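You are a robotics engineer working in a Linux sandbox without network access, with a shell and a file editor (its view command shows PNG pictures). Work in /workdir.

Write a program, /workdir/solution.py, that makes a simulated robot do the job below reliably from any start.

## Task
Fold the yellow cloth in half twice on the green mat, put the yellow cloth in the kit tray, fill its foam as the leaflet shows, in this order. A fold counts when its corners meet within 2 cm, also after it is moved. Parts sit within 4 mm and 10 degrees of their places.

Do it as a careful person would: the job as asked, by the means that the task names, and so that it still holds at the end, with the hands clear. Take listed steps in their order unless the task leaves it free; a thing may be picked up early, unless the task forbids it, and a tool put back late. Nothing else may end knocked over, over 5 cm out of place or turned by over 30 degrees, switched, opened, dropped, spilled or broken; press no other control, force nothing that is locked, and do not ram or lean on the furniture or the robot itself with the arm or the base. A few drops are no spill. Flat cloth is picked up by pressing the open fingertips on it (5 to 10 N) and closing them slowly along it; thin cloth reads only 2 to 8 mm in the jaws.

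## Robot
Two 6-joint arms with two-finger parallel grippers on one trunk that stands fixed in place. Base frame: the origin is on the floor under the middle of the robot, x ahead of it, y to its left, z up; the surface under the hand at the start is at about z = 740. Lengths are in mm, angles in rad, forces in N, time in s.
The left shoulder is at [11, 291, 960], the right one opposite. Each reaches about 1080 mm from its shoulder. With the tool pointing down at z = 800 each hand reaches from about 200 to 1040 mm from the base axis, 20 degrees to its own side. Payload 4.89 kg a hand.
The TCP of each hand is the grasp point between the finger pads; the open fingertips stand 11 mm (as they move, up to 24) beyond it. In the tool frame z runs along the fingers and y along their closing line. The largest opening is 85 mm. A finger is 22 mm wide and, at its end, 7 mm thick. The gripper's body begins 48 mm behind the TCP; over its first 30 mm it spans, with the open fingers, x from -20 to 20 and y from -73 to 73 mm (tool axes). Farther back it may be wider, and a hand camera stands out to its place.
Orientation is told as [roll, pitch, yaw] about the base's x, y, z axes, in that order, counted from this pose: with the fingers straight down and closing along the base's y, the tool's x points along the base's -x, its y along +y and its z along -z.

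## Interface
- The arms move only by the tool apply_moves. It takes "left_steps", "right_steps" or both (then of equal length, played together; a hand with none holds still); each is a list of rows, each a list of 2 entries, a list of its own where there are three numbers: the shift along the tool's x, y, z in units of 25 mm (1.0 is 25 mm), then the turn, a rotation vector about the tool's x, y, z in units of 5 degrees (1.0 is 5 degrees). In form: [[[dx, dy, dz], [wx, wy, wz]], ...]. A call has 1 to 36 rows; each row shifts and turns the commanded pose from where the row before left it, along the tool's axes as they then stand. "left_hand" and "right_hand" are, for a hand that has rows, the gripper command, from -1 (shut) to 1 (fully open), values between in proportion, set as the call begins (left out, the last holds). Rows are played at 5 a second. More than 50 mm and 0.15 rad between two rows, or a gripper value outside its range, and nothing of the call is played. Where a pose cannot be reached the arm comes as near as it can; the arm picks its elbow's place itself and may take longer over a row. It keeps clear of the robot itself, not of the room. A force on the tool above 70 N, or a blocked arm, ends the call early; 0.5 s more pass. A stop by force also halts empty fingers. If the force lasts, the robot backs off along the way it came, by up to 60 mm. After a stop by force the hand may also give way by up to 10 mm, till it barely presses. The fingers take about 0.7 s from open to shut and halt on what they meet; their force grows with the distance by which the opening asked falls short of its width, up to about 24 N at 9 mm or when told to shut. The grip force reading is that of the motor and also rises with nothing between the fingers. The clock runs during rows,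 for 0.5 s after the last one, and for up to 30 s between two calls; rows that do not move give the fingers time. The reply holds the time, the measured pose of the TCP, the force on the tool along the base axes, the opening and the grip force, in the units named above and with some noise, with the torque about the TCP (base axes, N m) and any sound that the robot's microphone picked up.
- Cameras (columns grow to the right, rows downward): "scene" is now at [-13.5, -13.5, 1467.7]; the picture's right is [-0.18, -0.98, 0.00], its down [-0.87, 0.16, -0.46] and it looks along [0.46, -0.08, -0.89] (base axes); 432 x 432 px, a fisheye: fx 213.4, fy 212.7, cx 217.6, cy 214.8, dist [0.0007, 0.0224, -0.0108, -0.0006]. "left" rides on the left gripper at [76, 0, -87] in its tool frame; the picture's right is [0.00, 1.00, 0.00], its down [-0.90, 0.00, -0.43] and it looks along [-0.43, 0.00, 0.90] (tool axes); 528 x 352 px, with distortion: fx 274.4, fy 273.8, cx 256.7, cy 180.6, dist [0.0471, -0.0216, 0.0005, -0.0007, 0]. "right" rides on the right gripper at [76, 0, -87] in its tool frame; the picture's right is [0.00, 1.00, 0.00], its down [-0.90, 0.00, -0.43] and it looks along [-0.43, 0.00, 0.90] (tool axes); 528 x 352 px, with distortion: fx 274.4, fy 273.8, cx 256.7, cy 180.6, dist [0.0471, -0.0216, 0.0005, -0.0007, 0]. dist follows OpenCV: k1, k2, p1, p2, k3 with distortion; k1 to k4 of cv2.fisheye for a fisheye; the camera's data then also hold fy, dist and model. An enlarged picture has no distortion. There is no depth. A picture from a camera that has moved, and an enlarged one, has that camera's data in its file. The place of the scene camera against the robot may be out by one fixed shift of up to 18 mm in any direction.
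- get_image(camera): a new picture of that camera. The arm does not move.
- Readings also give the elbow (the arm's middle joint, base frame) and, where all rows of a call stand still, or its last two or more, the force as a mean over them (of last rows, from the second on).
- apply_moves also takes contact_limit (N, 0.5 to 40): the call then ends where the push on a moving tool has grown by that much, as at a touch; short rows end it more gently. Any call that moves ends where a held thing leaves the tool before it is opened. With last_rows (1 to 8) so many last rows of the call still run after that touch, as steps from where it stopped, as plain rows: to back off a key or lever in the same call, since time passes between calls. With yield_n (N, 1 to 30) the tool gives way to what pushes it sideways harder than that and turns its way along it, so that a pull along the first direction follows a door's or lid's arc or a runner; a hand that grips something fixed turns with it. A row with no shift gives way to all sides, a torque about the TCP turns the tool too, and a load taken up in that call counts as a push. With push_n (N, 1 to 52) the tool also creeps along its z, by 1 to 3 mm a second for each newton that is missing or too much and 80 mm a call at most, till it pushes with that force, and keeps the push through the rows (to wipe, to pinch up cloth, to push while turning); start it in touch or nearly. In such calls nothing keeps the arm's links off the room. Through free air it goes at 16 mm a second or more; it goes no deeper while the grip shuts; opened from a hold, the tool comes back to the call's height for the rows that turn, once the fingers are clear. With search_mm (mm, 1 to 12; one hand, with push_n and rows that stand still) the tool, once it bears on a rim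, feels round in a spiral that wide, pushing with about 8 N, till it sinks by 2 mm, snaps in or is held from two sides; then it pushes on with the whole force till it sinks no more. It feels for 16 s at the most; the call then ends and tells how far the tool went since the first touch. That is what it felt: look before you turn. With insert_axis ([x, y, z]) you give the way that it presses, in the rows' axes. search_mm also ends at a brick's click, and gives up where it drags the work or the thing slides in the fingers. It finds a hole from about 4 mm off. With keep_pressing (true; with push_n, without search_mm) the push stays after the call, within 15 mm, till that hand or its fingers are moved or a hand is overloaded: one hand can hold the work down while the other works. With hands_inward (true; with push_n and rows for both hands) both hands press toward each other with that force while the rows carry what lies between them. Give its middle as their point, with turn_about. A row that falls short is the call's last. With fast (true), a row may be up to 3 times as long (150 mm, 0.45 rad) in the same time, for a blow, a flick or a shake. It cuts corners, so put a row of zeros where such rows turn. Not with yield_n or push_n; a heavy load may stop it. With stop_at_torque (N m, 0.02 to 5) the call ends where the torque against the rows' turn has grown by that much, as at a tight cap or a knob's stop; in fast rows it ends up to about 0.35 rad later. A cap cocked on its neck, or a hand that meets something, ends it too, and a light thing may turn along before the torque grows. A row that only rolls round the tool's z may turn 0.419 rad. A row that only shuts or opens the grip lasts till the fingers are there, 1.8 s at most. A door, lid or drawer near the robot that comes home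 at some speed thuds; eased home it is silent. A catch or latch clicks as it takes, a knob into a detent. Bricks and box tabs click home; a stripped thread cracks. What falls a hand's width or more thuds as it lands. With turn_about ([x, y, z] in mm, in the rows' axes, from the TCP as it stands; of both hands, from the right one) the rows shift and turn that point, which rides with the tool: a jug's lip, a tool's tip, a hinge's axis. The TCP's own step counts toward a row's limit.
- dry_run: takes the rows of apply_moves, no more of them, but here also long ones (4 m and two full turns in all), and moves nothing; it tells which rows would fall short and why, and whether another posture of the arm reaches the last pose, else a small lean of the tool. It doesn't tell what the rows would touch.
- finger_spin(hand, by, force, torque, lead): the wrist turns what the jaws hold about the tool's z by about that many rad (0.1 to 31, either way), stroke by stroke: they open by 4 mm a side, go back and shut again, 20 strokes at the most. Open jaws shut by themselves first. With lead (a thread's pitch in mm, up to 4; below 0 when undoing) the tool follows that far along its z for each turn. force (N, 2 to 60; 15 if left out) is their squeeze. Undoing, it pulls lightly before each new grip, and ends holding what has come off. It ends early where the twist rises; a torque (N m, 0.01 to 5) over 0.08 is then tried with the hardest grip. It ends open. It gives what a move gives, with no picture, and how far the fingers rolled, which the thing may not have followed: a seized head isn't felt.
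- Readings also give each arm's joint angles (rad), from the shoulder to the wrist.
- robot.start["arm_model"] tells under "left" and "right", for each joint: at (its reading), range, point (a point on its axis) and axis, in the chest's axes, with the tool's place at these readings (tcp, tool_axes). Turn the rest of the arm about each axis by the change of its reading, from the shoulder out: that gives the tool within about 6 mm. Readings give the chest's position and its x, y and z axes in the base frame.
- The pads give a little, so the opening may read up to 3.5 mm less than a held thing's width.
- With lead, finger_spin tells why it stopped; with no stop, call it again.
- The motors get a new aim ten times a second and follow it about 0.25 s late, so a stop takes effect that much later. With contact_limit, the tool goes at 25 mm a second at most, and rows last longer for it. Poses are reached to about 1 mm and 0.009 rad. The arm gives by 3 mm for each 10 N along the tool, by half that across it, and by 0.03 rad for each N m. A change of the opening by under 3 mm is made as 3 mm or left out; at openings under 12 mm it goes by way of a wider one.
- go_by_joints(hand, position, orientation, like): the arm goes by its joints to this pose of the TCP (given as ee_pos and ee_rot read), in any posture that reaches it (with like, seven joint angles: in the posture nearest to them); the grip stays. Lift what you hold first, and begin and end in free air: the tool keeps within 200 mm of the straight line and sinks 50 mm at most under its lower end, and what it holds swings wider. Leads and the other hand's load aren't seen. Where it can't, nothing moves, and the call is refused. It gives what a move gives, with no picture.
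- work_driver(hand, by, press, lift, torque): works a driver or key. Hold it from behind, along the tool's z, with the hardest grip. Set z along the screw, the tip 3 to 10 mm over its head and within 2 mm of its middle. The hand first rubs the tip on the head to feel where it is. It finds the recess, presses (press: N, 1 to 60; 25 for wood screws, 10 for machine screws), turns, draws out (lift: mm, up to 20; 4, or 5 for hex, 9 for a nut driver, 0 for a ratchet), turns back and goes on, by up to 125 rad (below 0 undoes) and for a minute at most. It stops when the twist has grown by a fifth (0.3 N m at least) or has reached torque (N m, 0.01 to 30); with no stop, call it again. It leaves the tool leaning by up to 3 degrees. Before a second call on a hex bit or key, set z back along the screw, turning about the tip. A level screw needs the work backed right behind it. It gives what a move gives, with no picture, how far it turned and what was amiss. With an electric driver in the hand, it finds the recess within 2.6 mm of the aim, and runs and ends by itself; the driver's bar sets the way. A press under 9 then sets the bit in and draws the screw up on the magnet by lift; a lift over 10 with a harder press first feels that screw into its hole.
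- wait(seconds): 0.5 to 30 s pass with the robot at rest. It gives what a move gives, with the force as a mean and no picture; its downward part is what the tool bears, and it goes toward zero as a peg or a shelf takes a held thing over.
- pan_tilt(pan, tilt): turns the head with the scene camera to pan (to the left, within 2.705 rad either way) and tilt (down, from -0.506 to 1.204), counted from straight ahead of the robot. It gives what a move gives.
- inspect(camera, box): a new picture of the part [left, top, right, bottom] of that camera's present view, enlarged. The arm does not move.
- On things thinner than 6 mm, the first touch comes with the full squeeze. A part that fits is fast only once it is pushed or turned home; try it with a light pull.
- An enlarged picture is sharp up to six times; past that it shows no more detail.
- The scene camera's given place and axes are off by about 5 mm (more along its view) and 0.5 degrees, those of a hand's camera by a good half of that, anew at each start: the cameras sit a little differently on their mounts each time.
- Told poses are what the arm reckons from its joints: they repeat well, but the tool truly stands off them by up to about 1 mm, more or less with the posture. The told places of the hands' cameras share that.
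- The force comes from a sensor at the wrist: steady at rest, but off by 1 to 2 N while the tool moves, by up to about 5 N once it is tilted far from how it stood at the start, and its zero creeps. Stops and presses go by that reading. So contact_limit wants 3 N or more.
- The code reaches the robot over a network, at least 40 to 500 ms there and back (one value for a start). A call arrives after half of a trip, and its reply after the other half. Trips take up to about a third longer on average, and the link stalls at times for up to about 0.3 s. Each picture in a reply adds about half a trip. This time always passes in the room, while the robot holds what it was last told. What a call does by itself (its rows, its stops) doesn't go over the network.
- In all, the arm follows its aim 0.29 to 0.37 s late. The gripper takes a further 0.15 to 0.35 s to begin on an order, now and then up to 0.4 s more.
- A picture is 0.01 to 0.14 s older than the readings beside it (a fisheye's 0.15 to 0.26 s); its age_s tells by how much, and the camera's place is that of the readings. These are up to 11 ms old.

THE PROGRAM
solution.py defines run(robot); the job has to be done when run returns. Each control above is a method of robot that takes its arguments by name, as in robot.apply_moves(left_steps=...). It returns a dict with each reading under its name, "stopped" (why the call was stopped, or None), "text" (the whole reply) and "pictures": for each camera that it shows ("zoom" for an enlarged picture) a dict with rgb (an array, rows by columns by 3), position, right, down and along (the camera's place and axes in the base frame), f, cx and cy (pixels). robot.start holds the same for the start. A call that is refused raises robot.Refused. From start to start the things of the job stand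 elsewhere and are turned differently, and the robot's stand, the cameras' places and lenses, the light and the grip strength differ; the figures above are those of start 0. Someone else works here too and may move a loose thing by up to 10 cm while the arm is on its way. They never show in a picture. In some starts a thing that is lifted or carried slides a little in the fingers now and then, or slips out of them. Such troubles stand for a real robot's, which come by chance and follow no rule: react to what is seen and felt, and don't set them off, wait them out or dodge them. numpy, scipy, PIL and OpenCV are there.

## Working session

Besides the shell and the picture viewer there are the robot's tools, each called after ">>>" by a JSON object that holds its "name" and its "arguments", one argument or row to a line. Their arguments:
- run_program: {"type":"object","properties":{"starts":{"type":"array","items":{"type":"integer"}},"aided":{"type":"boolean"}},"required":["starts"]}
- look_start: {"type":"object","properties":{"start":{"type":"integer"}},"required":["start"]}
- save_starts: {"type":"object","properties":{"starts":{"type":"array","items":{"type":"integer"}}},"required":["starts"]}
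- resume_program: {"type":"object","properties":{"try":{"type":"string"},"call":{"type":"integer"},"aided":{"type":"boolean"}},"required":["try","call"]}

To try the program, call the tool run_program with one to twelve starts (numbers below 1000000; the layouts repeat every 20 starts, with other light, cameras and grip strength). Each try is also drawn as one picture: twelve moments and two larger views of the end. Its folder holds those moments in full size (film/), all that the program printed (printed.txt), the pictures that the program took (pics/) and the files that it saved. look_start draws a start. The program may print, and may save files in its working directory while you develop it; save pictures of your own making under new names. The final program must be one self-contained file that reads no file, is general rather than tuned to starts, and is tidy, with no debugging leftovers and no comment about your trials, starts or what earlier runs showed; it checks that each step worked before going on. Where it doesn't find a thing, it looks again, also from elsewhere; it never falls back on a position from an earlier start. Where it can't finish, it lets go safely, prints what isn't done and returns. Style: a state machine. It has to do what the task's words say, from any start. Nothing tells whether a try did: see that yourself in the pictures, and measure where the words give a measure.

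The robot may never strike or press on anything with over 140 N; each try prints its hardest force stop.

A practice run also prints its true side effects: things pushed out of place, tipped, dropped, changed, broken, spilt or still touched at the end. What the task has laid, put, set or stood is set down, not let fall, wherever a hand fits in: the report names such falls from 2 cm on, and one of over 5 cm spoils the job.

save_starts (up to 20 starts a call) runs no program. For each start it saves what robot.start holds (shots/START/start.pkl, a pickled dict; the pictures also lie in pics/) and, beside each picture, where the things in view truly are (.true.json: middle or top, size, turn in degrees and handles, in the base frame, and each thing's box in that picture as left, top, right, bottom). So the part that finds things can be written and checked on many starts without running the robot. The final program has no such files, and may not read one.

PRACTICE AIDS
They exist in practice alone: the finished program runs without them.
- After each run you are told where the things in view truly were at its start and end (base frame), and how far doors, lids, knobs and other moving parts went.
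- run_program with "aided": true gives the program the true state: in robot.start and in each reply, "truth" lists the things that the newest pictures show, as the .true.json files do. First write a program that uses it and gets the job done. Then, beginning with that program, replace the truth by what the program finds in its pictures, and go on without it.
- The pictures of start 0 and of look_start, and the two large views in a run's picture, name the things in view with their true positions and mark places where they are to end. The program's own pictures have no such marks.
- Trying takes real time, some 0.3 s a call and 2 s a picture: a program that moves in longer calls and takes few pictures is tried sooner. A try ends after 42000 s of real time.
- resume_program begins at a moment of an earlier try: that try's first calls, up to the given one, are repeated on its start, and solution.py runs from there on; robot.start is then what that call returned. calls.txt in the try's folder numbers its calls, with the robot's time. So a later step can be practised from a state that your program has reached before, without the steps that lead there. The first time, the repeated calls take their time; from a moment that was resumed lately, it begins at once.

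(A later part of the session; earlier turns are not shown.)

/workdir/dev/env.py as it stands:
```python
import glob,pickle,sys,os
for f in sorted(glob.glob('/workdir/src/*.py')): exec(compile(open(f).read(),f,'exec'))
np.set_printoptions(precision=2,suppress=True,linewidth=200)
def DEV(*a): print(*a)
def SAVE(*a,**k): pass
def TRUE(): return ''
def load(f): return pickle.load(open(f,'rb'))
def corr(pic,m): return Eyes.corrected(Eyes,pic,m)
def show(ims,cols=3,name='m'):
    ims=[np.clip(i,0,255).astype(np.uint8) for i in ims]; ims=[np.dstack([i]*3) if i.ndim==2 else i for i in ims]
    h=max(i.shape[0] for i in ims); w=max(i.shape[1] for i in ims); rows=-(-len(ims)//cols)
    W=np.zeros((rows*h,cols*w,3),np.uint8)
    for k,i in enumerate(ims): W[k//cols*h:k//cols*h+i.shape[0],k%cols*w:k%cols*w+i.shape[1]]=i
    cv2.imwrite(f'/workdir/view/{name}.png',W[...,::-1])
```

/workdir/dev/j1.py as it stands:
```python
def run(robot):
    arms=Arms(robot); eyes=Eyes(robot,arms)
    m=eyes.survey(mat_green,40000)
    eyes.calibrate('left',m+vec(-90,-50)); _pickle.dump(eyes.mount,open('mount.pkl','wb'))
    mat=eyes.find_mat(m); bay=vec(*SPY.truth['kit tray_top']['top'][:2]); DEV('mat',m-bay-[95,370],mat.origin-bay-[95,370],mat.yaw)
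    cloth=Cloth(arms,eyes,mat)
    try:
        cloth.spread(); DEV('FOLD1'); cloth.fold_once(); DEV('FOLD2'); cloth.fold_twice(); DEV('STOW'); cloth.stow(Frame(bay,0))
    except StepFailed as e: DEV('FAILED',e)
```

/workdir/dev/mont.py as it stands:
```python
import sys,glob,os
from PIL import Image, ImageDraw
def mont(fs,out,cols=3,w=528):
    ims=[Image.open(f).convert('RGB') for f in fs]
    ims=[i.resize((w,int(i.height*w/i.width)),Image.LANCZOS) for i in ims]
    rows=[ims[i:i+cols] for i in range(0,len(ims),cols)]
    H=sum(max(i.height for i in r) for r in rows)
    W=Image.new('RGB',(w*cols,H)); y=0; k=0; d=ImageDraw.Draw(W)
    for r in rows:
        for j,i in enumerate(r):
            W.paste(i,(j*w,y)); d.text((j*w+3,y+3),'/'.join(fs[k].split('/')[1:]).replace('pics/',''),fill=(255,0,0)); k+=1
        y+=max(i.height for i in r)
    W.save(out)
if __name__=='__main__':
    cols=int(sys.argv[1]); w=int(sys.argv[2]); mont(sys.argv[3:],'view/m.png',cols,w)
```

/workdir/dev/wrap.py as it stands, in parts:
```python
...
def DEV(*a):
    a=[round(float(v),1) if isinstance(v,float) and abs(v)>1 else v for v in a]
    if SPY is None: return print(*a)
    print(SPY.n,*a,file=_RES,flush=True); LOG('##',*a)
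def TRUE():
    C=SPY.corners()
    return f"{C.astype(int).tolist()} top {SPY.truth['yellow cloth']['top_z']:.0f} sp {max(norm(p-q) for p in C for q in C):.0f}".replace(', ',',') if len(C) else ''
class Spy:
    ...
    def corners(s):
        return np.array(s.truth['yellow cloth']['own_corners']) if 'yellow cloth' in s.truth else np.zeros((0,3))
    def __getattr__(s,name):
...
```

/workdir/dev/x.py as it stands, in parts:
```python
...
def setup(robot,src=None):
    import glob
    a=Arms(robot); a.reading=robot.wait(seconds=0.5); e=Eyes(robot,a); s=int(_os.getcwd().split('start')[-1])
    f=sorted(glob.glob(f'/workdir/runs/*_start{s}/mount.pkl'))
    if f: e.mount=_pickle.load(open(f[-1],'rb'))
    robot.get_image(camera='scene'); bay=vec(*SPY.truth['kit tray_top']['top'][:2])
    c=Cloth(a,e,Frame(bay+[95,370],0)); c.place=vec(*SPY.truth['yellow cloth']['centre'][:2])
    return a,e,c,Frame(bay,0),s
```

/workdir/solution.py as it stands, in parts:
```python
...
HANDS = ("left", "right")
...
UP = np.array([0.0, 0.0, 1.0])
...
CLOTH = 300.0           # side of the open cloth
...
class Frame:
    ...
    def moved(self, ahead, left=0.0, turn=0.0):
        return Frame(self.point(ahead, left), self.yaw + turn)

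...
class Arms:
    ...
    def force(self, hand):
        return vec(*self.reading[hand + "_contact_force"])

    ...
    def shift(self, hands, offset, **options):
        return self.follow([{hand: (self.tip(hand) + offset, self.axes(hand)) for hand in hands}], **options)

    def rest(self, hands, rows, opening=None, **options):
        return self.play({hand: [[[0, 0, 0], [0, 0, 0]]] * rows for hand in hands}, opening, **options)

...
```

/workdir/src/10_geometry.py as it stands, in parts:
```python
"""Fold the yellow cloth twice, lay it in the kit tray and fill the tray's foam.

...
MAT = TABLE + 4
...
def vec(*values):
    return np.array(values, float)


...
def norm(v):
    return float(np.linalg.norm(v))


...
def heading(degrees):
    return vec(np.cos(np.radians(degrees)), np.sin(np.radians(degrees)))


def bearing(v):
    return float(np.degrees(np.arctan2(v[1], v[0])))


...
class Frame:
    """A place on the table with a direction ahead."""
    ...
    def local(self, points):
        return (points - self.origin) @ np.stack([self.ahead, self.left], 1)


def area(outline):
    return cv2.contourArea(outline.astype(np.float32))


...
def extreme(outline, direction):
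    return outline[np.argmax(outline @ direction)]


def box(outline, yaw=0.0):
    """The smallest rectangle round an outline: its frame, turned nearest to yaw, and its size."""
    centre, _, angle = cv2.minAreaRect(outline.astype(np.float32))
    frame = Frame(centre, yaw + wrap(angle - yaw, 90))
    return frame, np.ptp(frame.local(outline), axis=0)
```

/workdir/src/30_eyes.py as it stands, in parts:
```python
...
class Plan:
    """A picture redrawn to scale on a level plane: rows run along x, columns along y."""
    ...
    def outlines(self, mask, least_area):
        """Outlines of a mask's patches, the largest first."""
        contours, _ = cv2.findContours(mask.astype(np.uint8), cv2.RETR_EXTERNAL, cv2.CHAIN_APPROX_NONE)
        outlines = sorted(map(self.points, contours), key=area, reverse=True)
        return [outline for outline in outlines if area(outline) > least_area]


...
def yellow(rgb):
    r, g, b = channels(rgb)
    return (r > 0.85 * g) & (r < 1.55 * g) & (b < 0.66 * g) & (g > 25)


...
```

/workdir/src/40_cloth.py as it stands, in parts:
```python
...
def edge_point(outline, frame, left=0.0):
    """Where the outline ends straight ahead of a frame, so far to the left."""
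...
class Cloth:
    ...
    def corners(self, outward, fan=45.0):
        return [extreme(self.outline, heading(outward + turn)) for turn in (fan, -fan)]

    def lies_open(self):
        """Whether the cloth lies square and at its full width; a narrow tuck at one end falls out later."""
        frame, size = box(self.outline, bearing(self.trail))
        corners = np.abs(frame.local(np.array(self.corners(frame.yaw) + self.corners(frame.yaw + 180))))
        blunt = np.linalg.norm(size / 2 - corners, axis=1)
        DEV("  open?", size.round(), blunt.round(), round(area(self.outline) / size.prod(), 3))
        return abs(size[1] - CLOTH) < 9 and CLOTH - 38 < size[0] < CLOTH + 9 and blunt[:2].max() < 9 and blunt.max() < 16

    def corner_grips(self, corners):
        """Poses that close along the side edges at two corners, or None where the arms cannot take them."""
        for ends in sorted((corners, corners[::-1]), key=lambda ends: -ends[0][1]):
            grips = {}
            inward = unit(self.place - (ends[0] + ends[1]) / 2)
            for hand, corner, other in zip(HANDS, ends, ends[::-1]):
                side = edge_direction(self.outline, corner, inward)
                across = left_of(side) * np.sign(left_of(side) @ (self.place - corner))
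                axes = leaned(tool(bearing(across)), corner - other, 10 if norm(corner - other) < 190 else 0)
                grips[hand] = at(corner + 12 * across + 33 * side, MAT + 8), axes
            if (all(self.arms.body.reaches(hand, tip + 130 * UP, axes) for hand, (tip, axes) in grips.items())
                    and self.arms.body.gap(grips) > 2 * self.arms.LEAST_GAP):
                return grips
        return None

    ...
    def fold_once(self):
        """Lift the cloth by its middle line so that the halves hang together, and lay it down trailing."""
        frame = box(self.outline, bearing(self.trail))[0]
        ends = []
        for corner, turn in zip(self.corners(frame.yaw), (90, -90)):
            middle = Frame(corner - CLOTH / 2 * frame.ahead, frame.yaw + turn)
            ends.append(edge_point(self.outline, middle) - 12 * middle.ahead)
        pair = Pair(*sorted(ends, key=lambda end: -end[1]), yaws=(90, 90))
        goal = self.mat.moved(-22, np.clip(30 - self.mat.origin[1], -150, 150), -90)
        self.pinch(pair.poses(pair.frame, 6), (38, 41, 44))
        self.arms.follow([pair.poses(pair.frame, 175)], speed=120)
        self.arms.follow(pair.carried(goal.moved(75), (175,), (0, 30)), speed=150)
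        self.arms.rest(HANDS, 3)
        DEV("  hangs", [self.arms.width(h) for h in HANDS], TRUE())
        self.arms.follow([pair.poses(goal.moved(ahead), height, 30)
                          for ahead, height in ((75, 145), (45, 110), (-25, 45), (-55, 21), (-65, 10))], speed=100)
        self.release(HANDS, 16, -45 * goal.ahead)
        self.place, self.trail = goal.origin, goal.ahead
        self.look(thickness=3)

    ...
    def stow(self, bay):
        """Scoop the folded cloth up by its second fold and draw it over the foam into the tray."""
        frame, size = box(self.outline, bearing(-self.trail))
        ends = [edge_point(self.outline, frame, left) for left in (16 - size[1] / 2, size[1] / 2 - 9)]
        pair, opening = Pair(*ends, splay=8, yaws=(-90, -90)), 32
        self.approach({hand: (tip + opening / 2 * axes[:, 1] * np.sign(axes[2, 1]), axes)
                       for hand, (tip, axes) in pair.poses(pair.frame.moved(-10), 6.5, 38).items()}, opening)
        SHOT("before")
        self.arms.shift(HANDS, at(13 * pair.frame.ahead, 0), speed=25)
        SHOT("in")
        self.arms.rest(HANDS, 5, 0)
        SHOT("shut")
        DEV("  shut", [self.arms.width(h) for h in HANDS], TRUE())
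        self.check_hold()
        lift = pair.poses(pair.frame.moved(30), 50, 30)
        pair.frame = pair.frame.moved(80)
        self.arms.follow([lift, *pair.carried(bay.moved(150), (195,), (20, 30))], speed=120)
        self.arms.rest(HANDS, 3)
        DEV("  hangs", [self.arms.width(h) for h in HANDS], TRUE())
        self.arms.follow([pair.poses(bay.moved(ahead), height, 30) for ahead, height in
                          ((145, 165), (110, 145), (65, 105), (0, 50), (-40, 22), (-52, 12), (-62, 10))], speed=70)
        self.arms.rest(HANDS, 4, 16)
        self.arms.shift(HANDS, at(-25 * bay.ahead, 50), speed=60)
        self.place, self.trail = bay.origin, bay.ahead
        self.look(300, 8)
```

View /workdir/view/m.png

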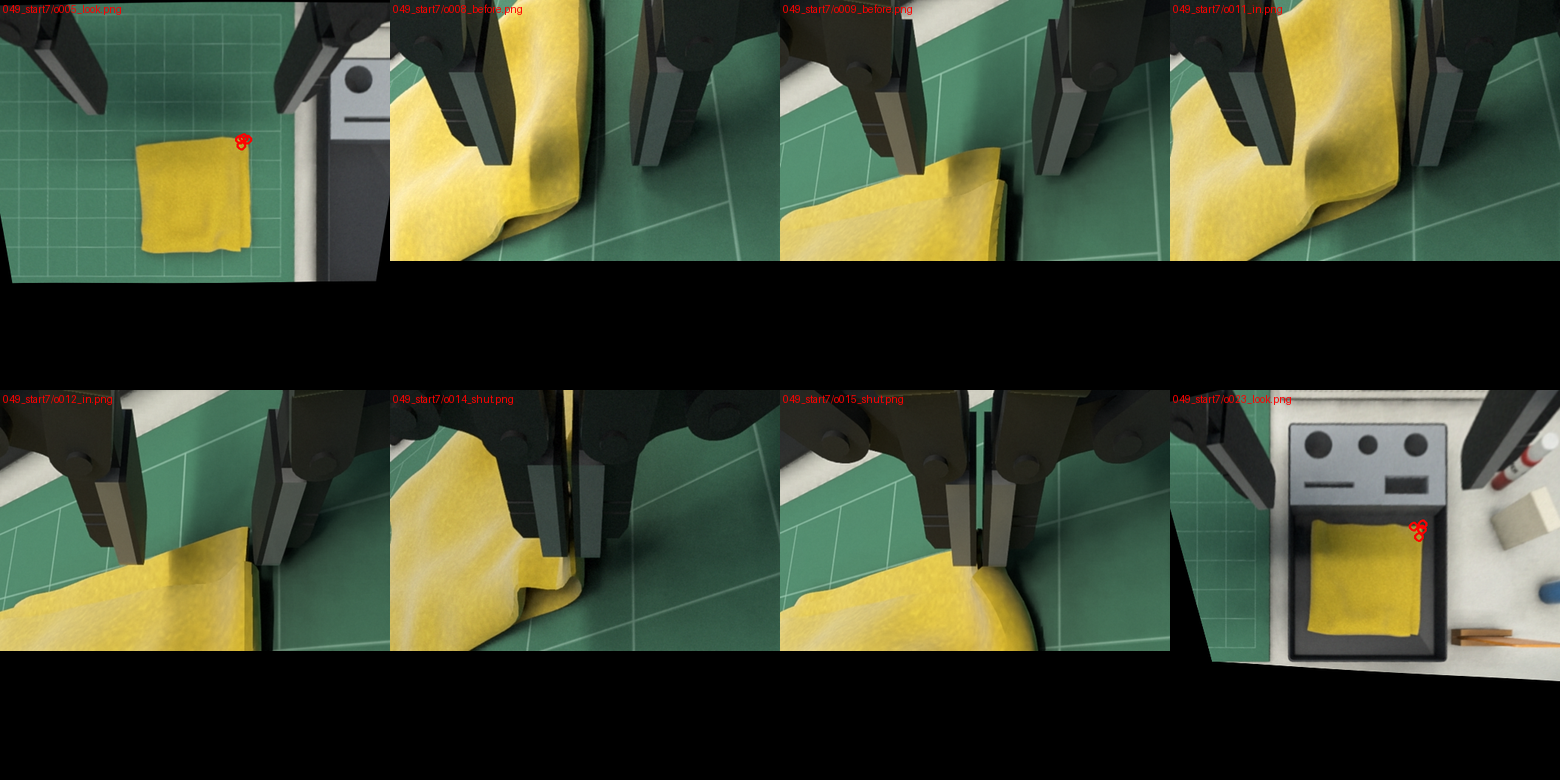

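```bash
cd /workdir && nproc; free -g | head -2
ls -d runs/035*; for d in runs/035*; do echo $d; grep -c look $d/res.txt; done; python3 dev/mont.py 8 200 $(for s in runs/035*; do ls $s/o*look.png | head -8; done)
```

```text
2
               total        used        free      shared  buff/cache   available
Mem:               3           0           3           0           0           3
runs/035_start1
runs/035_start2
runs/035_start3
runs/035_start4
runs/035_start5
runs/035_start6
runs/035_start1
13
runs/035_start2
11
runs/035_start3
10
runs/035_start4
11
runs/035_start5
8
runs/035_start6
11
```

View /workdir/view/m.png

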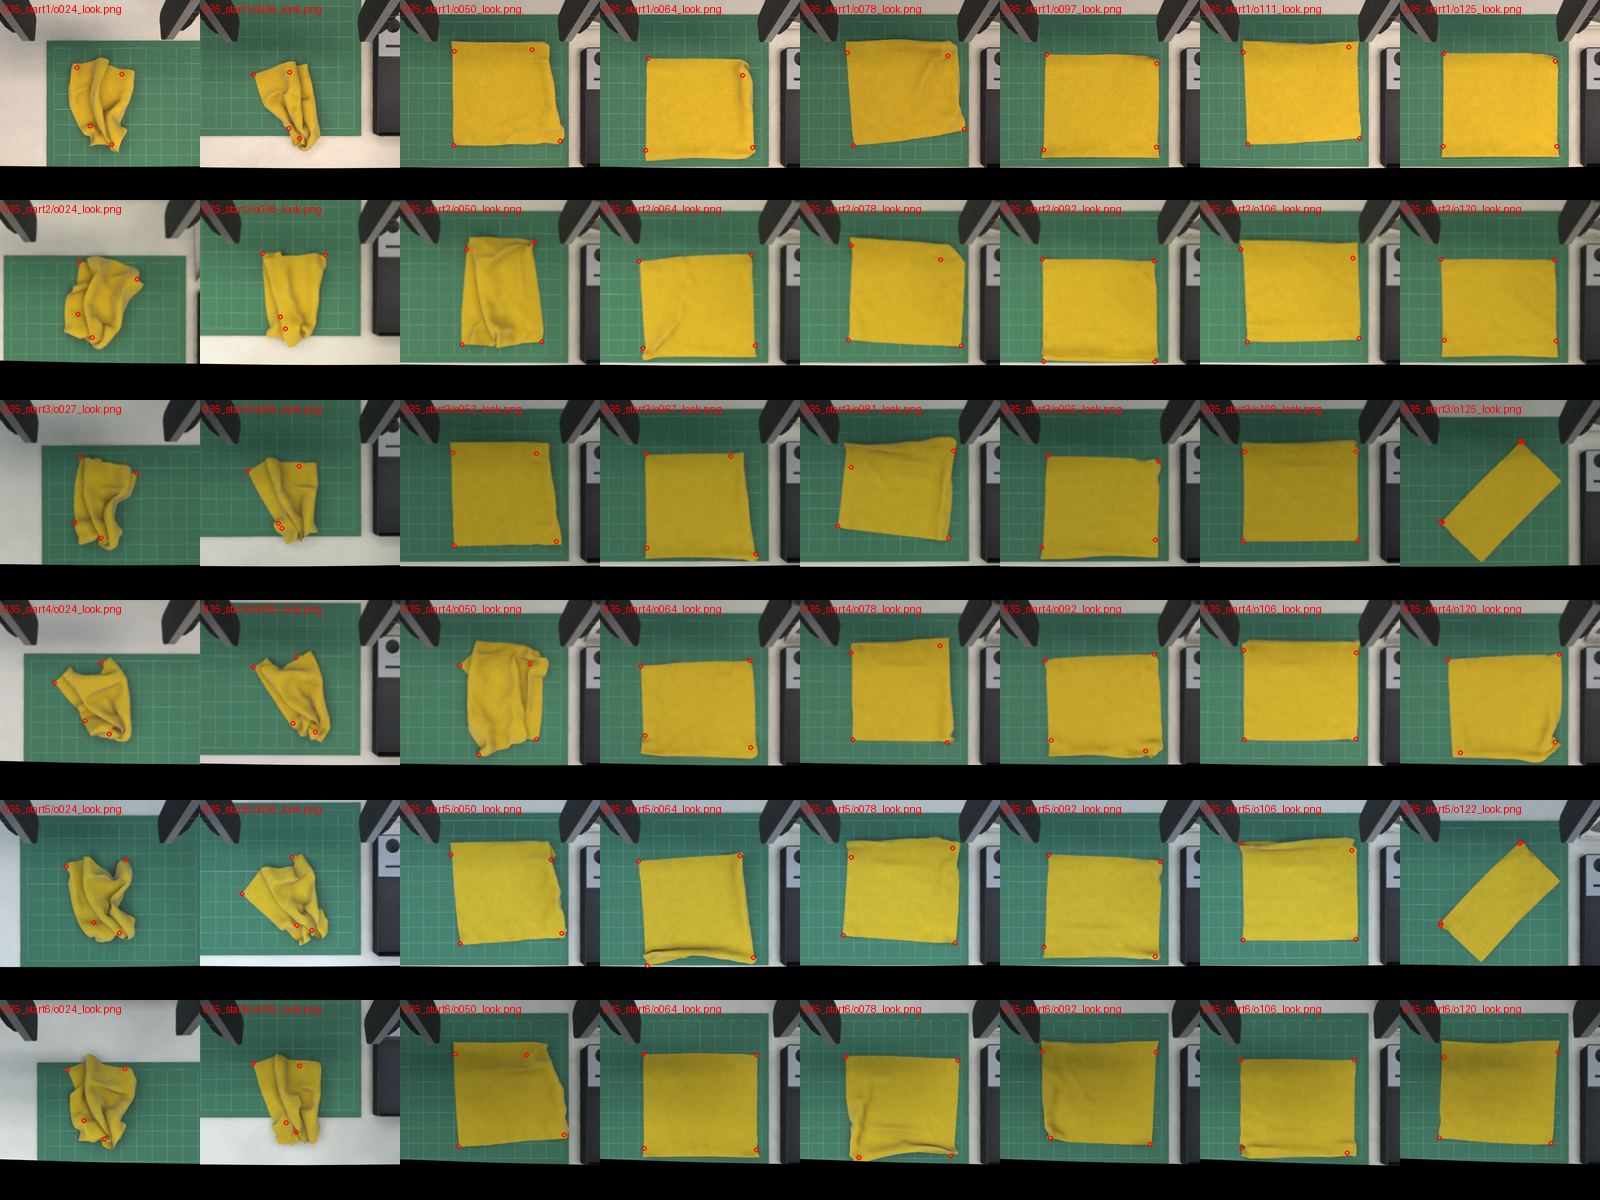

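```bash
cd /workdir && cat > /tmp/a.py <<'E'
exec(open('/workdir/dev/env.py').read())
import re
for d in sorted(glob.glob('runs/035*')):
    m=load(d+'/mount.pkl')['left']; trail=vec(1,0); print(d)
    for line in open(d+'/res.txt'):
        w=line.split()
        if w[1]=='gap': trail=vec(-float(w[3]),0)
        if w[1]=='FOLD1': break
        if w[1]=='look':
            P=load(f'{d}/p{int(w[0]):03d}.pkl'); t=P['truth']['yellow cloth']; C=np.array(t['own_corners'])
            plan=Plan(corr(P['pic'],m),t['centre'],260,MAT+2); o=plan.outlines(yellow(plan.rgb),5000)[0]
            if area(o)<60000: continue
            yaw=box(o,bearing(trail))[0].yaw
            l,r=[extreme(o,heading(yaw+t)) for t in (45,-45)]
            end=Frame((l+r)/2,bearing(l-r)-90); L=end.local(o)
            W=[np.ptp(L[np.abs(L[:,0]+x)<3,1]) if np.any(np.abs(L[:,0]+x)<3) else 0 for x in (75,150,190,225)]
            sk=np.mean([f(L[np.abs(L[:,0]+150)<3,1]) for f in (np.min,np.max)])
            print(' ',w[0],round(norm(l-r)),np.round(W).astype(int),'skew',round(sk),'bow',round(L[:,0].max()),'len',round(-L[:,0].min()),'yaw',round(end.yaw),str(end.local(C[:,:2]).round().astype(int).tolist()).replace(' ',''))
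E
python3 /tmp/a.py
```

```text
runs/035_start1
  50 277 [277 268 259 255] skew -6 bow 4 len 273 yaw -178 [[0,-140],[-4,138],[-244,72],[-246,-131]]
  64 260 [277 283 284 288] skew -11 bow 10 len 269 yaw -3 [[-240,124],[-219,-153],[-33,-118],[0,130]]
  78 293 [286 293 292 285] skew 7 bow 8 len 271 yaw -172 [[1,-148],[1,144],[-195,129],[-241,-128]]
  97 293 [300 300 300 301] skew -6 bow 14 len 271 yaw -4 [[-250,138],[-223,-155],[-5,-141],[-1,147]]
  111 293 [297 298 298 301] skew 2 bow 5 len 271 yaw -177 [[0,-147],[1,146],[-238,131],[-240,-145]]
  125 293 [299 300 299 301] skew -7 bow 11 len 271 yaw -2 [[-242,139],[-231,-157],[-9,-145],[0,147]]
  139 295 [299 299 299 302] skew 2 bow 4 len 273 yaw -177 [[0,-149],[1,147],[-213,146],[-242,-144]]
  153 296 [301 299 298 299] skew -1 bow 3 len 271 yaw 0 [[-243,148],[-240,-148],[-4,-146],[0,148]]
runs/035_start2
  64 293 [295 292 289 292] skew 2 bow 8 len 268 yaw 3 [[-227,151],[-237,-142],[-1,-147],[0,148]]
  78 293 [297 298 298 297] skew -2 bow 3 len 270 yaw -183 [[-2,148],[-223,81],[-246,-154],[1,-148]]
  92 290 [299 298 300 300] skew -7 bow 4 len 268 yaw -1 [[-262,-152],[1,-144],[-1,147],[-268,138]]
  106 292 [298 300 300 302] skew -1 bow 4 len 268 yaw -178 [[0,143],[-210,134],[-243,-157],[0,-148]]
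  120 294 [300 298 299 301] skew -4 bow 4 len 256 yaw -1 [[-210,-153],[1,-146],[-1,149],[-212,138]]
  134 293 [299 300 299 302] skew 0 bow 5 len 269 yaw -178 [[1,146],[-209,139],[-243,-154],[1,-147]]
  148 295 [301 299 300 303] skew -3 bow 3 len 255 yaw 0 [[-208,-154],[2,-145],[0,149],[-210,142]]
  162 295 [299 299 299 301] skew -1 bow 4 len 271 yaw -177 [[1,148],[-210,140],[-245,-153],[1,-149]]
runs/035_start3
  53 278 [272 268 260 257] skew -10 bow 2 len 273 yaw -179 [[-2,-140],[-7,126],[-237,79],[-244,-139]]
  67 254 [262 270 273 280] skew -4 bow 2 len 284 yaw 2 [[-242,131],[-266,-152],[-9,-94],[3,126]]
  81 292 [290 284 281 219] skew -5 bow 7 len 266 yaw -187 [[-4,145],[-230,131],[-156,-129],[0,-146]]
  95 287 [298 298 298 301] skew -2 bow 5 len 269 yaw -2 [[-206,-144],[-1,-144],[1,145],[-238,151]]
  109 298 [299 298 298 302] skew 2 bow 3 len 261 yaw -179 [[1,149],[-230,146],[-232,-144],[-1,-150]]
runs/035_start4
  64 284 [294 295 296 305] skew -1 bow 6 len 254 yaw 2 [[-182,141],[-225,-133],[2,-140],[-1,144]]
  78 263 [262 258 256 258] skew -7 bow 7 len 268 yaw -180 [[6,114],[-246,94],[-227,-137],[0,-133]]
  92 289 [297 297 299 297] skew -2 bow 8 len 266 yaw 3 [[-247,-106],[3,-140],[1,145],[-208,139]]
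  106 292 [300 299 299 302] skew 2 bow 5 len 259 yaw -180 [[-1,146],[-226,146],[-231,-148],[2,-145]]
  120 290 [297 290 276 277] skew 4 bow 4 len 280 yaw 3 [[-244,126],[-229,-122],[-1,-145],[0,146]]
  144 291 [297 296 297 299] skew 1 bow 9 len 264 yaw -183 [[-2,-143],[0,145],[-238,142],[-219,-124]]
  158 289 [297 297 297 296] skew 0 bow 4 len 265 yaw -1 [[-238,153],[-210,-139],[1,-142],[-1,145]]
  172 268 [265 260 258 257] skew -10 bow 5 len 273 yaw -185 [[2,107],[-249,76],[-227,-145],[1,-134]]
runs/035_start5
  50 270 [275 271 260 267] skew -10 bow 3 len 266 yaw -176 [[-1,-139],[-11,127],[-204,112],[-234,-147]]
  64 268 [270 273 276 281] skew 0 bow 3 len 291 yaw 5 [[-271,137],[-276,-139],[-9,-129],[2,135]]
  78 292 [296 295 291 291] skew -1 bow 4 len 271 yaw -184 [[0,146],[-246,121],[-203,-140],[1,-147]]
  92 292 [298 297 298 299] skew -4 bow 8 len 268 yaw -4 [[-244,-147],[4,-143],[0,149],[-239,144]]
  106 294 [298 297 297 300] skew 2 bow 5 len 263 yaw -179 [[3,145],[-229,138],[-253,-151],[0,-149]]
runs/035_start6
  50 283 [287 274 259 247] skew -4 bow 3 len 273 yaw -175 [[-1,-143],[-8,133],[-224,53],[-242,-131]]
  64 293 [297 296 295 297] skew -1 bow 5 len 269 yaw -1 [[-245,144],[-245,-148],[2,-145],[1,149]]
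  78 291 [293 282 272 274] skew -5 bow 6 len 272 yaw -2 [[0,147],[-261,105],[-250,-133],[-1,-146]]
  92 272 [286 294 296 298] skew -14 bow 7 len 271 yaw -184 [[-225,-165],[-1,-129],[-3,131],[-242,131]]
  106 295 [298 298 297 293] skew 2 bow 4 len 256 yaw 0 [[2,147],[-227,147],[-242,-128],[0,-149]]
  120 292 [299 299 300 301] skew -1 bow 5 len 271 yaw -183 [[-211,-144],[-1,-146],[-2,145],[-241,151]]
  134 296 [298 298 298 301] skew 1 bow 2 len 267 yaw -2 [[1,148],[-238,150],[-252,-142],[0,-148]]
  148 294 [299 299 299 300] skew 0 bow 5 len 270 yaw -183 [[-211,-145],[-1,-147],[-1,147],[-240,150]]
  162 297 [297 294 292 294] skew -1 bow 4 len 267 yaw -3 [[1,149],[-238,142],[-240,-150],[2,-148]]
```

```bash
cd /workdir && python3 - <<'E'
s=open('src/40_cloth.py').read()
i=s.index('    def lies_open('); j=s.index('    def corner_grips(')
s=s[:i]+'''    def open_end(self):
        """The middle of the edge that trailed, facing outward, and that edge's length."""
        left, right = self.corners(box(self.outline, bearing(self.trail))[0].yaw)
        return Frame((left + right) / 2, bearing(left - right) - 90), norm(left - right)

    def lies_open(self):
        """Whether the cloth lies at its full width; a narrow tuck at the end that was held falls out later."""
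        end, length = self.open_end()
        ahead, left = end.local(self.outline).T
        if length < CLOTH - 13 or ahead.max() > 9 or ahead.min() > -0.8 * CLOTH:
            return False
        return all(abs(np.ptp(left[np.abs(ahead + share * CLOTH) < 3]) - CLOTH) < 5 for share in (0.25, 0.5, 0.75))

'''+s[j:]
s=s.replace('''        frame = box(self.outline, bearing(self.trail))[0]
        ends = []
        for corner, turn in zip(self.corners(frame.yaw), (90, -90)):
            middle = Frame(corner - CLOTH / 2 * frame.ahead, frame.yaw + turn)
            ends.append(edge_point(self.outline, middle) - 12 * middle.ahead)
''','''        middles = [self.open_end()[0].moved(-CLOTH / 2, 0, turn) for turn in (90, -90)]
        ends = [edge_point(self.outline, middle) - 12 * middle.ahead for middle in middles]
''')
s=s.replace('''(0, 50), (-40, 22), (-52, 12), (-62, 10))], speed=70)
        self.arms.rest(HANDS, 4, 16)
''','''(0, 50), (-35, 22), (-50, 7), (-63, 6))], speed=70)
        DEV("  laid", [self.arms.force(h) for h in HANDS], TRUE())
        self.arms.shift(HANDS, 3 * UP, speed=5, opening=14)
''')
open('src/40_cloth.py','w').write(s)
E
cat src/*.py dev/j1.py dev/wrap.py > solution.py
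```

```text
(no output)
```

>>> {"name": "run_program", "arguments": {
  "starts": [8,9,10,11,12,13,14,15],
  "aided": true
}}

```text
start 8: the program ran to its end; ended at 189 s after 91 calls; force stops 0; side effects: microfibre is still touched; picture: runs/050_start8/film.png
truly, at the start (base frame, mm): yellow cloth middle [698.0, 249.0, 759.0], its own corners [[672.0, 286.0, 745.0], [611.0, 240.0, 745.0], [788.0, 169.0, 745.0], [808.0, 329.0, 745.0]], 37% lying open; green mat top [725.0, 130.0, 744.0], turned 90.0 degrees; kit tray top [630.0, -240.0, 744.0], turned -90.0 degrees; blue spray bottle middle [698.0, -439.0, 789.0], turned -10.0 degrees; red primer bottle middle [774.0, -457.0, 774.0], turned -23.0 degrees; green wax tube middle [704.0, -530.0, 780.0], turned -162.0 degrees; pocket squeegee middle [559.0, -395.0, 789.0], turned -90.0 degrees; felt block middle [633.0, -402.0, 770.0], turned 83.0 degrees
truly, at the end (base frame, mm): yellow cloth middle [823.0, 227.0, 891.0], its own corners [[831.0, 203.0, 1035.0], [788.0, 323.0, 882.0], [837.0, 241.0, 745.0], [850.0, 164.0, 807.0]], 15% lying open; green mat top [725.0, 130.0, 744.0], turned 90.0 degrees; kit tray top [630.0, -240.0, 744.0], turned -90.0 degrees; pocket squeegee middle [559.0, -395.0, 789.0], turned -90.0 degrees; felt block middle [633.0, -402.0, 770.0], turned 83.0 degrees; kit tray middle [680.0, -240.0, 755.0], turned -90.0 degrees; cleaning kit leaflet middle [973.0, -351.0, 873.0], turned -91.0 degrees

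start 9: the program ran to its end; ended at 219 s after 98 calls; force stops 0; side effects: none; picture: runs/050_start9/film.png
truly, at the start (base frame, mm): yellow cloth middle [674.0, 271.0, 758.0], its own corners [[657.0, 314.0, 748.0], [591.0, 285.0, 745.0], [753.0, 163.0, 745.0], [802.0, 311.0, 745.0]], 33% lying open; green mat top [675.0, 180.0, 744.0], turned 90.0 degrees; kit tray top [580.0, -190.0, 744.0], turned -90.0 degrees; blue spray bottle middle [605.0, -358.0, 789.0], turned -51.0 degrees; red primer bottle middle [350.0, -285.0, 774.0], turned 3.0 degrees; green wax tube middle [674.0, -349.0, 780.0], turned 54.0 degrees; pocket squeegee middle [509.0, -345.0, 789.0], turned -90.0 degrees; felt block middle [663.0, -451.0, 770.0], turned -61.0 degrees; cleaning kit leaflet middle [897.0, -355.0, 873.0], turned -91.0 degrees; kit tray middle [630.0, -190.0, 755.0], turned -90.0 degrees
truly, at the end (base frame, mm): yellow cloth middle [666.0, 30.0, 746.0], its own corners [[816.0, -36.0, 745.0], [525.0, -33.0, 754.0], [517.0, -36.0, 758.0], [813.0, -39.0, 746.0]], 51% lying open; green mat top [675.0, 180.0, 744.0], turned 90.0 degrees; kit tray top [580.0, -190.0, 744.0], turned -90.0 degrees; blue spray bottle middle [605.0, -358.0, 789.0], turned -51.0 degrees; red primer bottle middle [350.0, -285.0, 774.0], turned 3.0 degrees; green wax tube middle [674.0, -349.0, 780.0], turned 54.0 degrees; pocket squeegee middle [509.0, -345.0, 789.0], turned -90.0 degrees; kit tray middle [630.0, -190.0, 755.0], turned -90.0 degrees; cleaning kit leaflet middle [897.0, -355.0, 873.0], turned -91.0 degrees; brush middle [530.0, 745.0, 749.0], turned -96.0 degrees; wax tin middle [430.0, 735.0, 748.0], turned -100.0 degrees

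start 10: the program ran to its end; ended at 407 s after 170 calls; force stops 0; side effects: none; picture: runs/050_start10/film.png
truly, at the start (base frame, mm): yellow cloth middle [765.0, 160.0, 759.0], its own corners [[732.0, 224.0, 764.0], [683.0, 152.0, 745.0], [863.0, 86.0, 745.0], [898.0, 235.0, 745.0]], 36% lying open; green mat top [725.0, 130.0, 744.0], turned 90.0 degrees; kit tray top [630.0, -240.0, 744.0], turned -90.0 degrees; blue spray bottle middle [762.0, -516.0, 789.0], turned 160.0 degrees; red primer bottle middle [791.0, -411.0, 774.0], turned -31.0 degrees; green wax tube middle [669.0, -463.0, 780.0], turned -139.0 degrees; pocket squeegee middle [559.0, -395.0, 789.0], turned -90.0 degrees; felt block middle [852.0, -409.0, 770.0], turned 109.0 degrees; kit tray middle [680.0, -240.0, 755.0], turned -90.0 degrees
truly, at the end (base frame, mm): yellow cloth middle [716.0, 64.0, 746.0], its own corners [[567.0, 207.0, 745.0], [596.0, -72.0, 745.0], [823.0, -81.0, 745.0], [807.0, 214.0, 745.0]], 89% lying open; green mat top [725.0, 130.0, 744.0], turned 90.0 degrees; kit tray top [630.0, -240.0, 744.0], turned -90.0 degrees; blue spray bottle middle [762.0, -516.0, 789.0], turned 160.0 degrees; red primer bottle middle [791.0, -411.0, 774.0], turned -31.0 degrees; green wax tube middle [669.0, -463.0, 780.0], turned -139.0 degrees; pocket squeegee middle [559.0, -395.0, 789.0], turned -90.0 degrees; felt block middle [852.0, -409.0, 770.0], turned 109.0 degrees; kit tray middle [680.0, -240.0, 755.0], turned -90.0 degrees

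start 11: the program ran to its end; ended at 260 s after 122 calls; force stops 0; side effects: microfibre is still touched; picture: runs/050_start11/film.png
truly, at the start (base frame, mm): yellow cloth middle [712.0, 268.0, 760.0], its own corners [[697.0, 321.0, 745.0], [642.0, 253.0, 745.0], [825.0, 234.0, 745.0], [802.0, 373.0, 745.0]], 31% lying open; green mat top [725.0, 180.0, 744.0], turned 90.0 degrees; kit tray top [630.0, -190.0, 744.0], turned -90.0 degrees; blue spray bottle middle [753.0, -392.0, 789.0], turned 173.0 degrees; red primer bottle middle [735.0, -325.0, 774.0], turned 180.0 degrees; green wax tube middle [492.0, -222.0, 780.0], turned -61.0 degrees; pocket squeegee middle [559.0, -345.0, 789.0], turned -90.0 degrees; felt block middle [501.0, -461.0, 770.0], turned -5.0 degrees; kit tray middle [680.0, -190.0, 755.0], turned -90.0 degrees
truly, at the end (base frame, mm): yellow cloth middle [716.0, 112.0, 748.0], its own corners [[574.0, 253.0, 745.0], [612.0, -37.0, 745.0], [807.0, -31.0, 745.0], [811.0, 262.0, 745.0]], 85% lying open; green mat top [725.0, 180.0, 744.0], turned 90.0 degrees; kit tray top [630.0, -190.0, 744.0], turned -90.0 degrees; green wax tube middle [492.0, -222.0, 780.0], turned -61.0 degrees; pocket squeegee middle [559.0, -345.0, 789.0], turned -90.0 degrees; kit tray middle [680.0, -190.0, 755.0], turned -90.0 degrees; cleaning kit leaflet middle [947.0, -314.0, 873.0], turned -89.0 degrees

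start 12: the program ran to its end; ended at 430 s after 165 calls; force stops 0; side effects: none; picture: runs/050_start12/film.png
truly, at the start (base frame, mm): yellow cloth middle [701.0, 238.0, 763.0], its own corners [[696.0, 281.0, 745.0], [611.0, 266.0, 745.0], [772.0, 154.0, 745.0], [843.0, 282.0, 746.0]], 33% lying open; green mat top [675.0, 180.0, 744.0], turned 90.0 degrees; kit tray top [580.0, -190.0, 744.0], turned -90.0 degrees; blue spray bottle middle [337.0, -281.0, 789.0], turned 79.0 degrees; red primer bottle middle [458.0, -436.0, 774.0], turned 142.0 degrees; green wax tube middle [650.0, -427.0, 780.0], turned 102.0 degrees; pocket squeegee middle [509.0, -345.0, 789.0], turned -90.0 degrees; felt block middle [695.0, -379.0, 770.0], turned -166.0 degrees; kit tray middle [630.0, -190.0, 755.0], turned -90.0 degrees
truly, at the end (base frame, mm): yellow cloth middle [592.0, -168.0, 753.0], its own corners [[675.0, -116.0, 763.0], [661.0, -132.0, 745.0], [643.0, -233.0, 758.0], [643.0, -258.0, 745.0]], 28% lying open; kit tray top [579.0, -190.0, 744.0], turned -90.0 degrees; blue spray bottle middle [337.0, -281.0, 789.0], turned 79.0 degrees; red primer bottle middle [458.0, -436.0, 774.0], turned 142.0 degrees; green wax tube middle [650.0, -427.0, 780.0], turned 102.0 degrees; pocket squeegee middle [509.0, -345.0, 789.0], turned -90.0 degrees; felt block middle [695.0, -379.0, 770.0], turned -166.0 degrees; kit tray middle [629.0, -190.0, 755.0], turned -90.0 degrees; cleaning kit leaflet middle [902.0, -343.0, 873.0], turned -91.0 degrees

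start 13: the program ran to its end; ended at 375 s after 159 calls; force stops 0; side effects: ck cleaner is still touched; picture: runs/050_start13/film.png
truly, at the start (base frame, mm): yellow cloth middle [730.0, 157.0, 758.0], its own corners [[719.0, 199.0, 748.0], [652.0, 179.0, 745.0], [799.0, 52.0, 746.0], [872.0, 191.0, 746.0]], 34% lying open; kit tray top [630.0, -190.0, 744.0], turned -90.0 degrees; blue spray bottle middle [454.0, -323.0, 789.0], turned 55.0 degrees; red primer bottle middle [794.0, -337.0, 774.0], turned -56.0 degrees; green wax tube middle [622.0, -387.0, 780.0], turned 159.0 degrees; pocket squeegee middle [559.0, -345.0, 789.0], turned -90.0 degrees; felt block middle [703.0, -481.0, 770.0], turned -176.0 degrees; kit tray middle [680.0, -190.0, 755.0], turned -90.0 degrees; cleaning kit leaflet middle [976.0, -302.0, 873.0], turned -92.0 degrees
truly, at the end (base frame, mm): yellow cloth middle [621.0, -164.0, 760.0], its own corners [[657.0, -243.0, 771.0], [652.0, -84.0, 773.0], [679.0, -43.0, 745.0], [681.0, -273.0, 790.0]], 39% lying open; green mat top [725.0, 180.0, 744.0], turned 90.0 degrees; kit tray top [589.0, -190.0, 744.0], turned -90.0 degrees; blue spray bottle middle [453.0, -325.0, 790.0], turned 56.0 degrees; red primer bottle middle [794.0, -337.0, 774.0], turned -56.0 degrees; pocket squeegee middle [558.0, -346.0, 789.0], turned -90.0 degrees; felt block middle [703.0, -481.0, 770.0], turned -176.0 degrees; kit tray middle [639.0, -190.0, 755.0], turned -90.0 degrees; cleaning kit leaflet middle [976.0, -302.0, 873.0], turned -92.0 degrees

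start 14: the program ran to its end; ended at 488 s after 207 calls; force stops 0; side effects: none; picture: runs/050_start14/film.png
truly, at the start (base frame, mm): yellow cloth middle [714.0, 109.0, 760.0], its own corners [[697.0, 148.0, 745.0], [634.0, 105.0, 745.0], [799.0, 46.0, 745.0], [840.0, 180.0, 751.0]], 30% lying open; kit tray top [580.0, -290.0, 744.0], turned -90.0 degrees; blue spray bottle middle [605.0, -432.0, 789.0], turned -65.0 degrees; red primer bottle middle [592.0, -530.0, 774.0], turned -5.0 degrees; green wax tube middle [385.0, -352.0, 780.0], turned -111.0 degrees; pocket squeegee middle [509.0, -445.0, 789.0], turned -90.0 degrees; felt block middle [701.0, -470.0, 770.0], turned -167.0 degrees; kit tray middle [630.0, -290.0, 755.0], turned -90.0 degrees
truly, at the end (base frame, mm): yellow cloth middle [581.0, -291.0, 749.0], its own corners [[643.0, -360.0, 745.0], [635.0, -362.0, 762.0], [645.0, -369.0, 756.0], [633.0, -361.0, 746.0]], 26% lying open; green mat top [675.0, 80.0, 744.0], turned 90.0 degrees; kit tray top [579.0, -290.0, 744.0], turned -90.0 degrees; blue spray bottle middle [605.0, -432.0, 789.0], turned -65.0 degrees; green wax tube middle [385.0, -352.0, 780.0], turned -111.0 degrees; pocket squeegee middle [509.0, -445.0, 789.0], turned -90.0 degrees; felt block middle [701.0, -470.0, 770.0], turned -167.0 degrees; kit tray middle [629.0, -290.0, 755.0], turned -90.0 degrees; cleaning kit leaflet middle [908.0, -405.0, 873.0], turned -90.0 degrees

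start 15: the program ran to its end; ended at 374 s after 163 calls; force stops 0; side effects: none; picture: runs/050_start15/film.png
truly, at the start (base frame, mm): yellow cloth middle [758.0, 174.0, 758.0], its own corners [[750.0, 235.0, 745.0], [679.0, 204.0, 745.0], [842.0, 91.0, 745.0], [882.0, 226.0, 746.0]], 36% lying open; green mat top [725.0, 80.0, 744.0], turned 90.0 degrees; kit tray top [630.0, -290.0, 744.0], turned -90.0 degrees; blue spray bottle middle [612.0, -525.0, 789.0], turned -91.0 degrees; red primer bottle middle [650.0, -459.0, 774.0], turned -43.0 degrees; green wax tube middle [695.0, -547.0, 780.0], turned 94.0 degrees; pocket squeegee middle [559.0, -445.0, 789.0], turned -90.0 degrees; felt block middle [394.0, -405.0, 770.0], turned -21.0 degrees; kit tray middle [680.0, -290.0, 755.0], turned -90.0 degrees; cleaning kit leaflet middle [961.0, -400.0, 873.0], turned -93.0 degrees
truly, at the end (base frame, mm): yellow cloth middle [631.0, -285.0, 750.0], its own corners [[705.0, -355.0, 745.0], [695.0, -352.0, 745.0], [703.0, -352.0, 747.0], [707.0, -341.0, 751.0]], 24% lying open; green mat top [725.0, 80.0, 744.0], turned 90.0 degrees; kit tray top [629.0, -290.0, 744.0], turned -90.0 degrees; blue spray bottle middle [612.0, -525.0, 789.0], turned -91.0 degrees; red primer bottle middle [650.0, -459.0, 774.0], turned -43.0 degrees; green wax tube middle [695.0, -547.0, 780.0], turned 94.0 degrees; pocket squeegee middle [559.0, -445.0, 789.0], turned -90.0 degrees; felt block middle [394.0, -405.0, 770.0], turned -21.0 degrees; kit tray middle [679.0, -290.0, 755.0], turned -90.0 degrees; cleaning kit leaflet middle [961.0, -400.0, 873.0], turned -93.0 degrees
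truly, parts that move: mailer right inner wall turns from 90 (shut) to 0 (open) degrees: 0 at the start, 0 to 0 on the way, 0 at the end
```

```bash
cd /workdir; for d in runs/050*; do echo $d rounds $(grep -c gap $d/res.txt); if grep -q FOLD1 $d/res.txt; then sed -n '/FOLD1/,$p' $d/res.txt | cut -c1-150; else tail -3 $d/res.txt| cut -c1-200; fi; done; python3 dev/mont.py 8 200 $(for s in runs/050*; do ls $s/o*look.png | tail -4; done)
```

```text
runs/050_start10 rounds 9
164   gap 277 1.0 [[540,207,801],[555,-65,834],[537,-81,1040],[536,214,1036]] top 1066 sp 374
170 look 79390 [275. 303.] 2.2 [[567,207,745],[596,-72,745],[823,-81,745],[807,214,745]] top 759 sp 385
170 FAILED the cloth does not lie open
runs/050_start11 rounds 5
117   pinch 56 {'left': 0.0}
122   pinch 62 {'left': 0.0}
122 FAILED the fingers did not catch the cloth
runs/050_start12 rounds 5
109 FOLD1
115   pinch 38 {'left': 2.7, 'right': 2.7}
118   hangs [2.7, 2.7] [[818,-54,786],[525,-54,794],[517,-54,789],[812,-53,791]] top 931 sp 301
124 look 44938 [305. 152.] 0.20389871299266815 [[818,-39,745],[530,-23,754],[518,-38,755],[812,-39,747]] top 758 sp 300
124 FOLD2
130   pinch 40 {'right': 2.0}
140   pinch 41 {'left': 0.0, 'right': 2.7}
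145   pinch 43 {'left': 3.2}
147   hangs [3.2, 2.7] [[677,-41,784],[650,-23,790],[649,-33,787],[678,-40,797]] top 934 sp 33
153 look 22445 [157. 152.] 1.2 [[698,-40,753],[688,-20,745],[682,-31,746],[687,-38,752]] top 766 sp 24
153 STOW
157   shut [2.0, 1.5] [[701,-39,749],[687,-20,745],[683,-31,745],[689,-38,750]] top 766 sp 24
159   hangs [2.0, 1.5] [[702,-115,771],[695,-131,781],[716,-221,783],[731,-252,808]] top 944 sp 145
160   laid [array([1.9, 0.6, 5.5]), array([-1.9,  0.6,  3. ])] [[676,-117,765],[662,-132,745],[643,-235,758],[642,-259,745]] top 788 sp 147
165 look 23869 [170. 189.] -2.2 [[675,-116,763],[661,-132,745],[643,-233,758],[643,-258,745]] top 788 sp 147
runs/050_start13 rounds 5
106 FOLD1
112   pinch 38 {'left': 2.9, 'right': 2.3}
115   hangs [2.9, 2.3] [[849,-56,794],[851,-48,793],[558,-50,784],[554,-49,795]] top 931 sp 297
121 look 44572 [303. 152.] -0.2003326416015625 [[848,-38,758],[849,-21,755],[558,-38,745],[552,-36,745]] top 759 sp 298
121 FOLD2
127   pinch 40 {'right': 2.0}
137   pinch 41 {'left': 0.0, 'right': 0.0}
142   pinch 43 {'left': 2.3, 'right': 1.7}
144   hangs [2.3, 1.7] [[690,-49,832],[735,83,745],[673,17,748],[692,7,766]] top 939 sp 164
150 look 26175 [182. 202.] -5.6 [[679,-56,751],[753,83,745],[737,24,745],[734,0,762]] top 783 sp 158
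150 STOW
154   shut [2.0, 1.7] [[683,-55,752],[754,84,745],[737,24,745],[734,-1,762]] top 787 sp 156
156   hangs [2.0, 1.7] [[810,-248,843],[762,-79,846],[745,-40,745],[812,-268,789]] top 953 sp 242
157   laid [array([10.5,  1.2, 43.6]), array([11. ,  0.7, 48. ])] [[672,-243,771],[666,-85,773],[691,-43,745],[691,-273,790]] top 792 sp 234
159 FAILED stopped in row 6 (right hand): the held thing left the tool; the commanded pose is now the measured one
runs/050_start14 rounds 8
154 FOLD1
160   pinch 38 {'left': 2.4, 'right': 2.4}
163   hangs [2.4, 2.4] [[509,-57,790],[798,-48,793],[808,-49,785],[514,-53,785]] top 929 sp 299
169 look 44892 [303. 153.] 0.20174486935138702 [[510,-39,752],[802,-37,747],[807,-38,745],[511,-39,747]] top 753 sp 297
169 FOLD2
175   pinch 40 {'right': 2.0}
185   pinch 41 {'left': 0.0, 'right': 2.4}
190   pinch 43 {'left': 4.8}
192   hangs [4.8, 2.4] [[625,-42,797],[678,-43,803],[678,-41,787],[639,-37,786]] top 935 sp 54
198 look 22025 [153. 151.] -0.9710235595703125 [[678,-31,745],[674,-42,752],[684,-44,746],[687,-41,745]] top 770 sp 15
198 STOW
202   shut [2.0, 2.4] [[678,-31,745],[674,-42,753],[685,-44,746],[687,-41,745]] top 774 sp 15
204   hangs [2.0, 2.4] [[716,-345,802],[739,-364,823],[732,-371,809],[710,-361,804]] top 947 sp 36
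205   laid [array([1.1, 0.8, 5.3]), array([2.1, 0.2, 2.4])] [[645,-361,745],[637,-363,762],[646,-370,756],[634,-362,746]] top 771 sp 19
207 FAILED the arms are in each other's way
runs/050_start15 rounds 5
112 FOLD1
118   pinch 38 {'left': 2.3, 'right': 2.7}
121   hangs [2.3, 2.7] [[556,-36,788],[585,-40,810],[851,-54,794],[850,-55,790]] top 930 sp 296
127 look 44110 [302. 151.] 0.0 [[555,-28,747],[580,-33,746],[851,-38,747],[851,-38,745]] top 764 sp 296
127 FOLD2
133   pinch 40 {'right': 2.3}
143   pinch 41 {'left': 2.1, 'right': 2.1}
145   hangs [2.1, 2.1] [[699,-41,786],[698,-31,800],[738,-34,800],[741,-27,792]] top 935 sp 45
151 look 20706 [152. 152.] 3.8 [[731,-34,745],[690,-26,751],[730,-32,747],[732,-26,749]] top 778 sp 42
151 STOW
155   shut [2.1, 3.1] [[731,-34,745],[690,-26,751],[730,-32,747],[732,-25,749]] top 776 sp 42
157   hangs [2.1, 2.7] [[795,-353,797],[789,-340,810],[808,-338,807],[816,-330,804]] top 949 sp 32
158   laid [array([1.8, 0.5, 8. ]), array([0.4, 2.4, 2.4])] [[705,-357,745],[695,-353,745],[702,-353,747],[707,-342,750]] top 770 sp 17
163 look 20847 [151. 153.] 0.4814658463001251 [[705,-355,745],[695,-352,745],[703,-352,747],[707,-341,751]] top 775 sp 17
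runs/050_start8 rounds 3
84 look 69990 [283. 270.] 4.1 [[568,174,745],[589,-77,750],[814,-52,755],[805,184,745]] top 774 sp 339
90   pinch 50 {'left': 2.5, 'right': 8.1}
91 FAILED stopped in row 11 (right hand): the held thing left the tool; the commanded pose is now the measured one
runs/050_start9 rounds 2
67 FOLD1
73   pinch 38 {'left': 2.4, 'right': 2.9}
76   hangs [2.4, 2.9] [[815,-50,789],[530,-52,799],[516,-52,790],[812,-50,793]] top 931 sp 299
82 look 44075 [302. 154.] 0.20103700459003448 [[816,-36,745],[525,-33,754],[517,-36,758],[813,-39,746]] top 760 sp 299
82 FOLD2
88   pinch 40 {'right': 0.0}
93   pinch 44 {'right': 0.0}
98   pinch 48 {'right': 0.0}
98 FAILED the fingers did not catch the cloth
```

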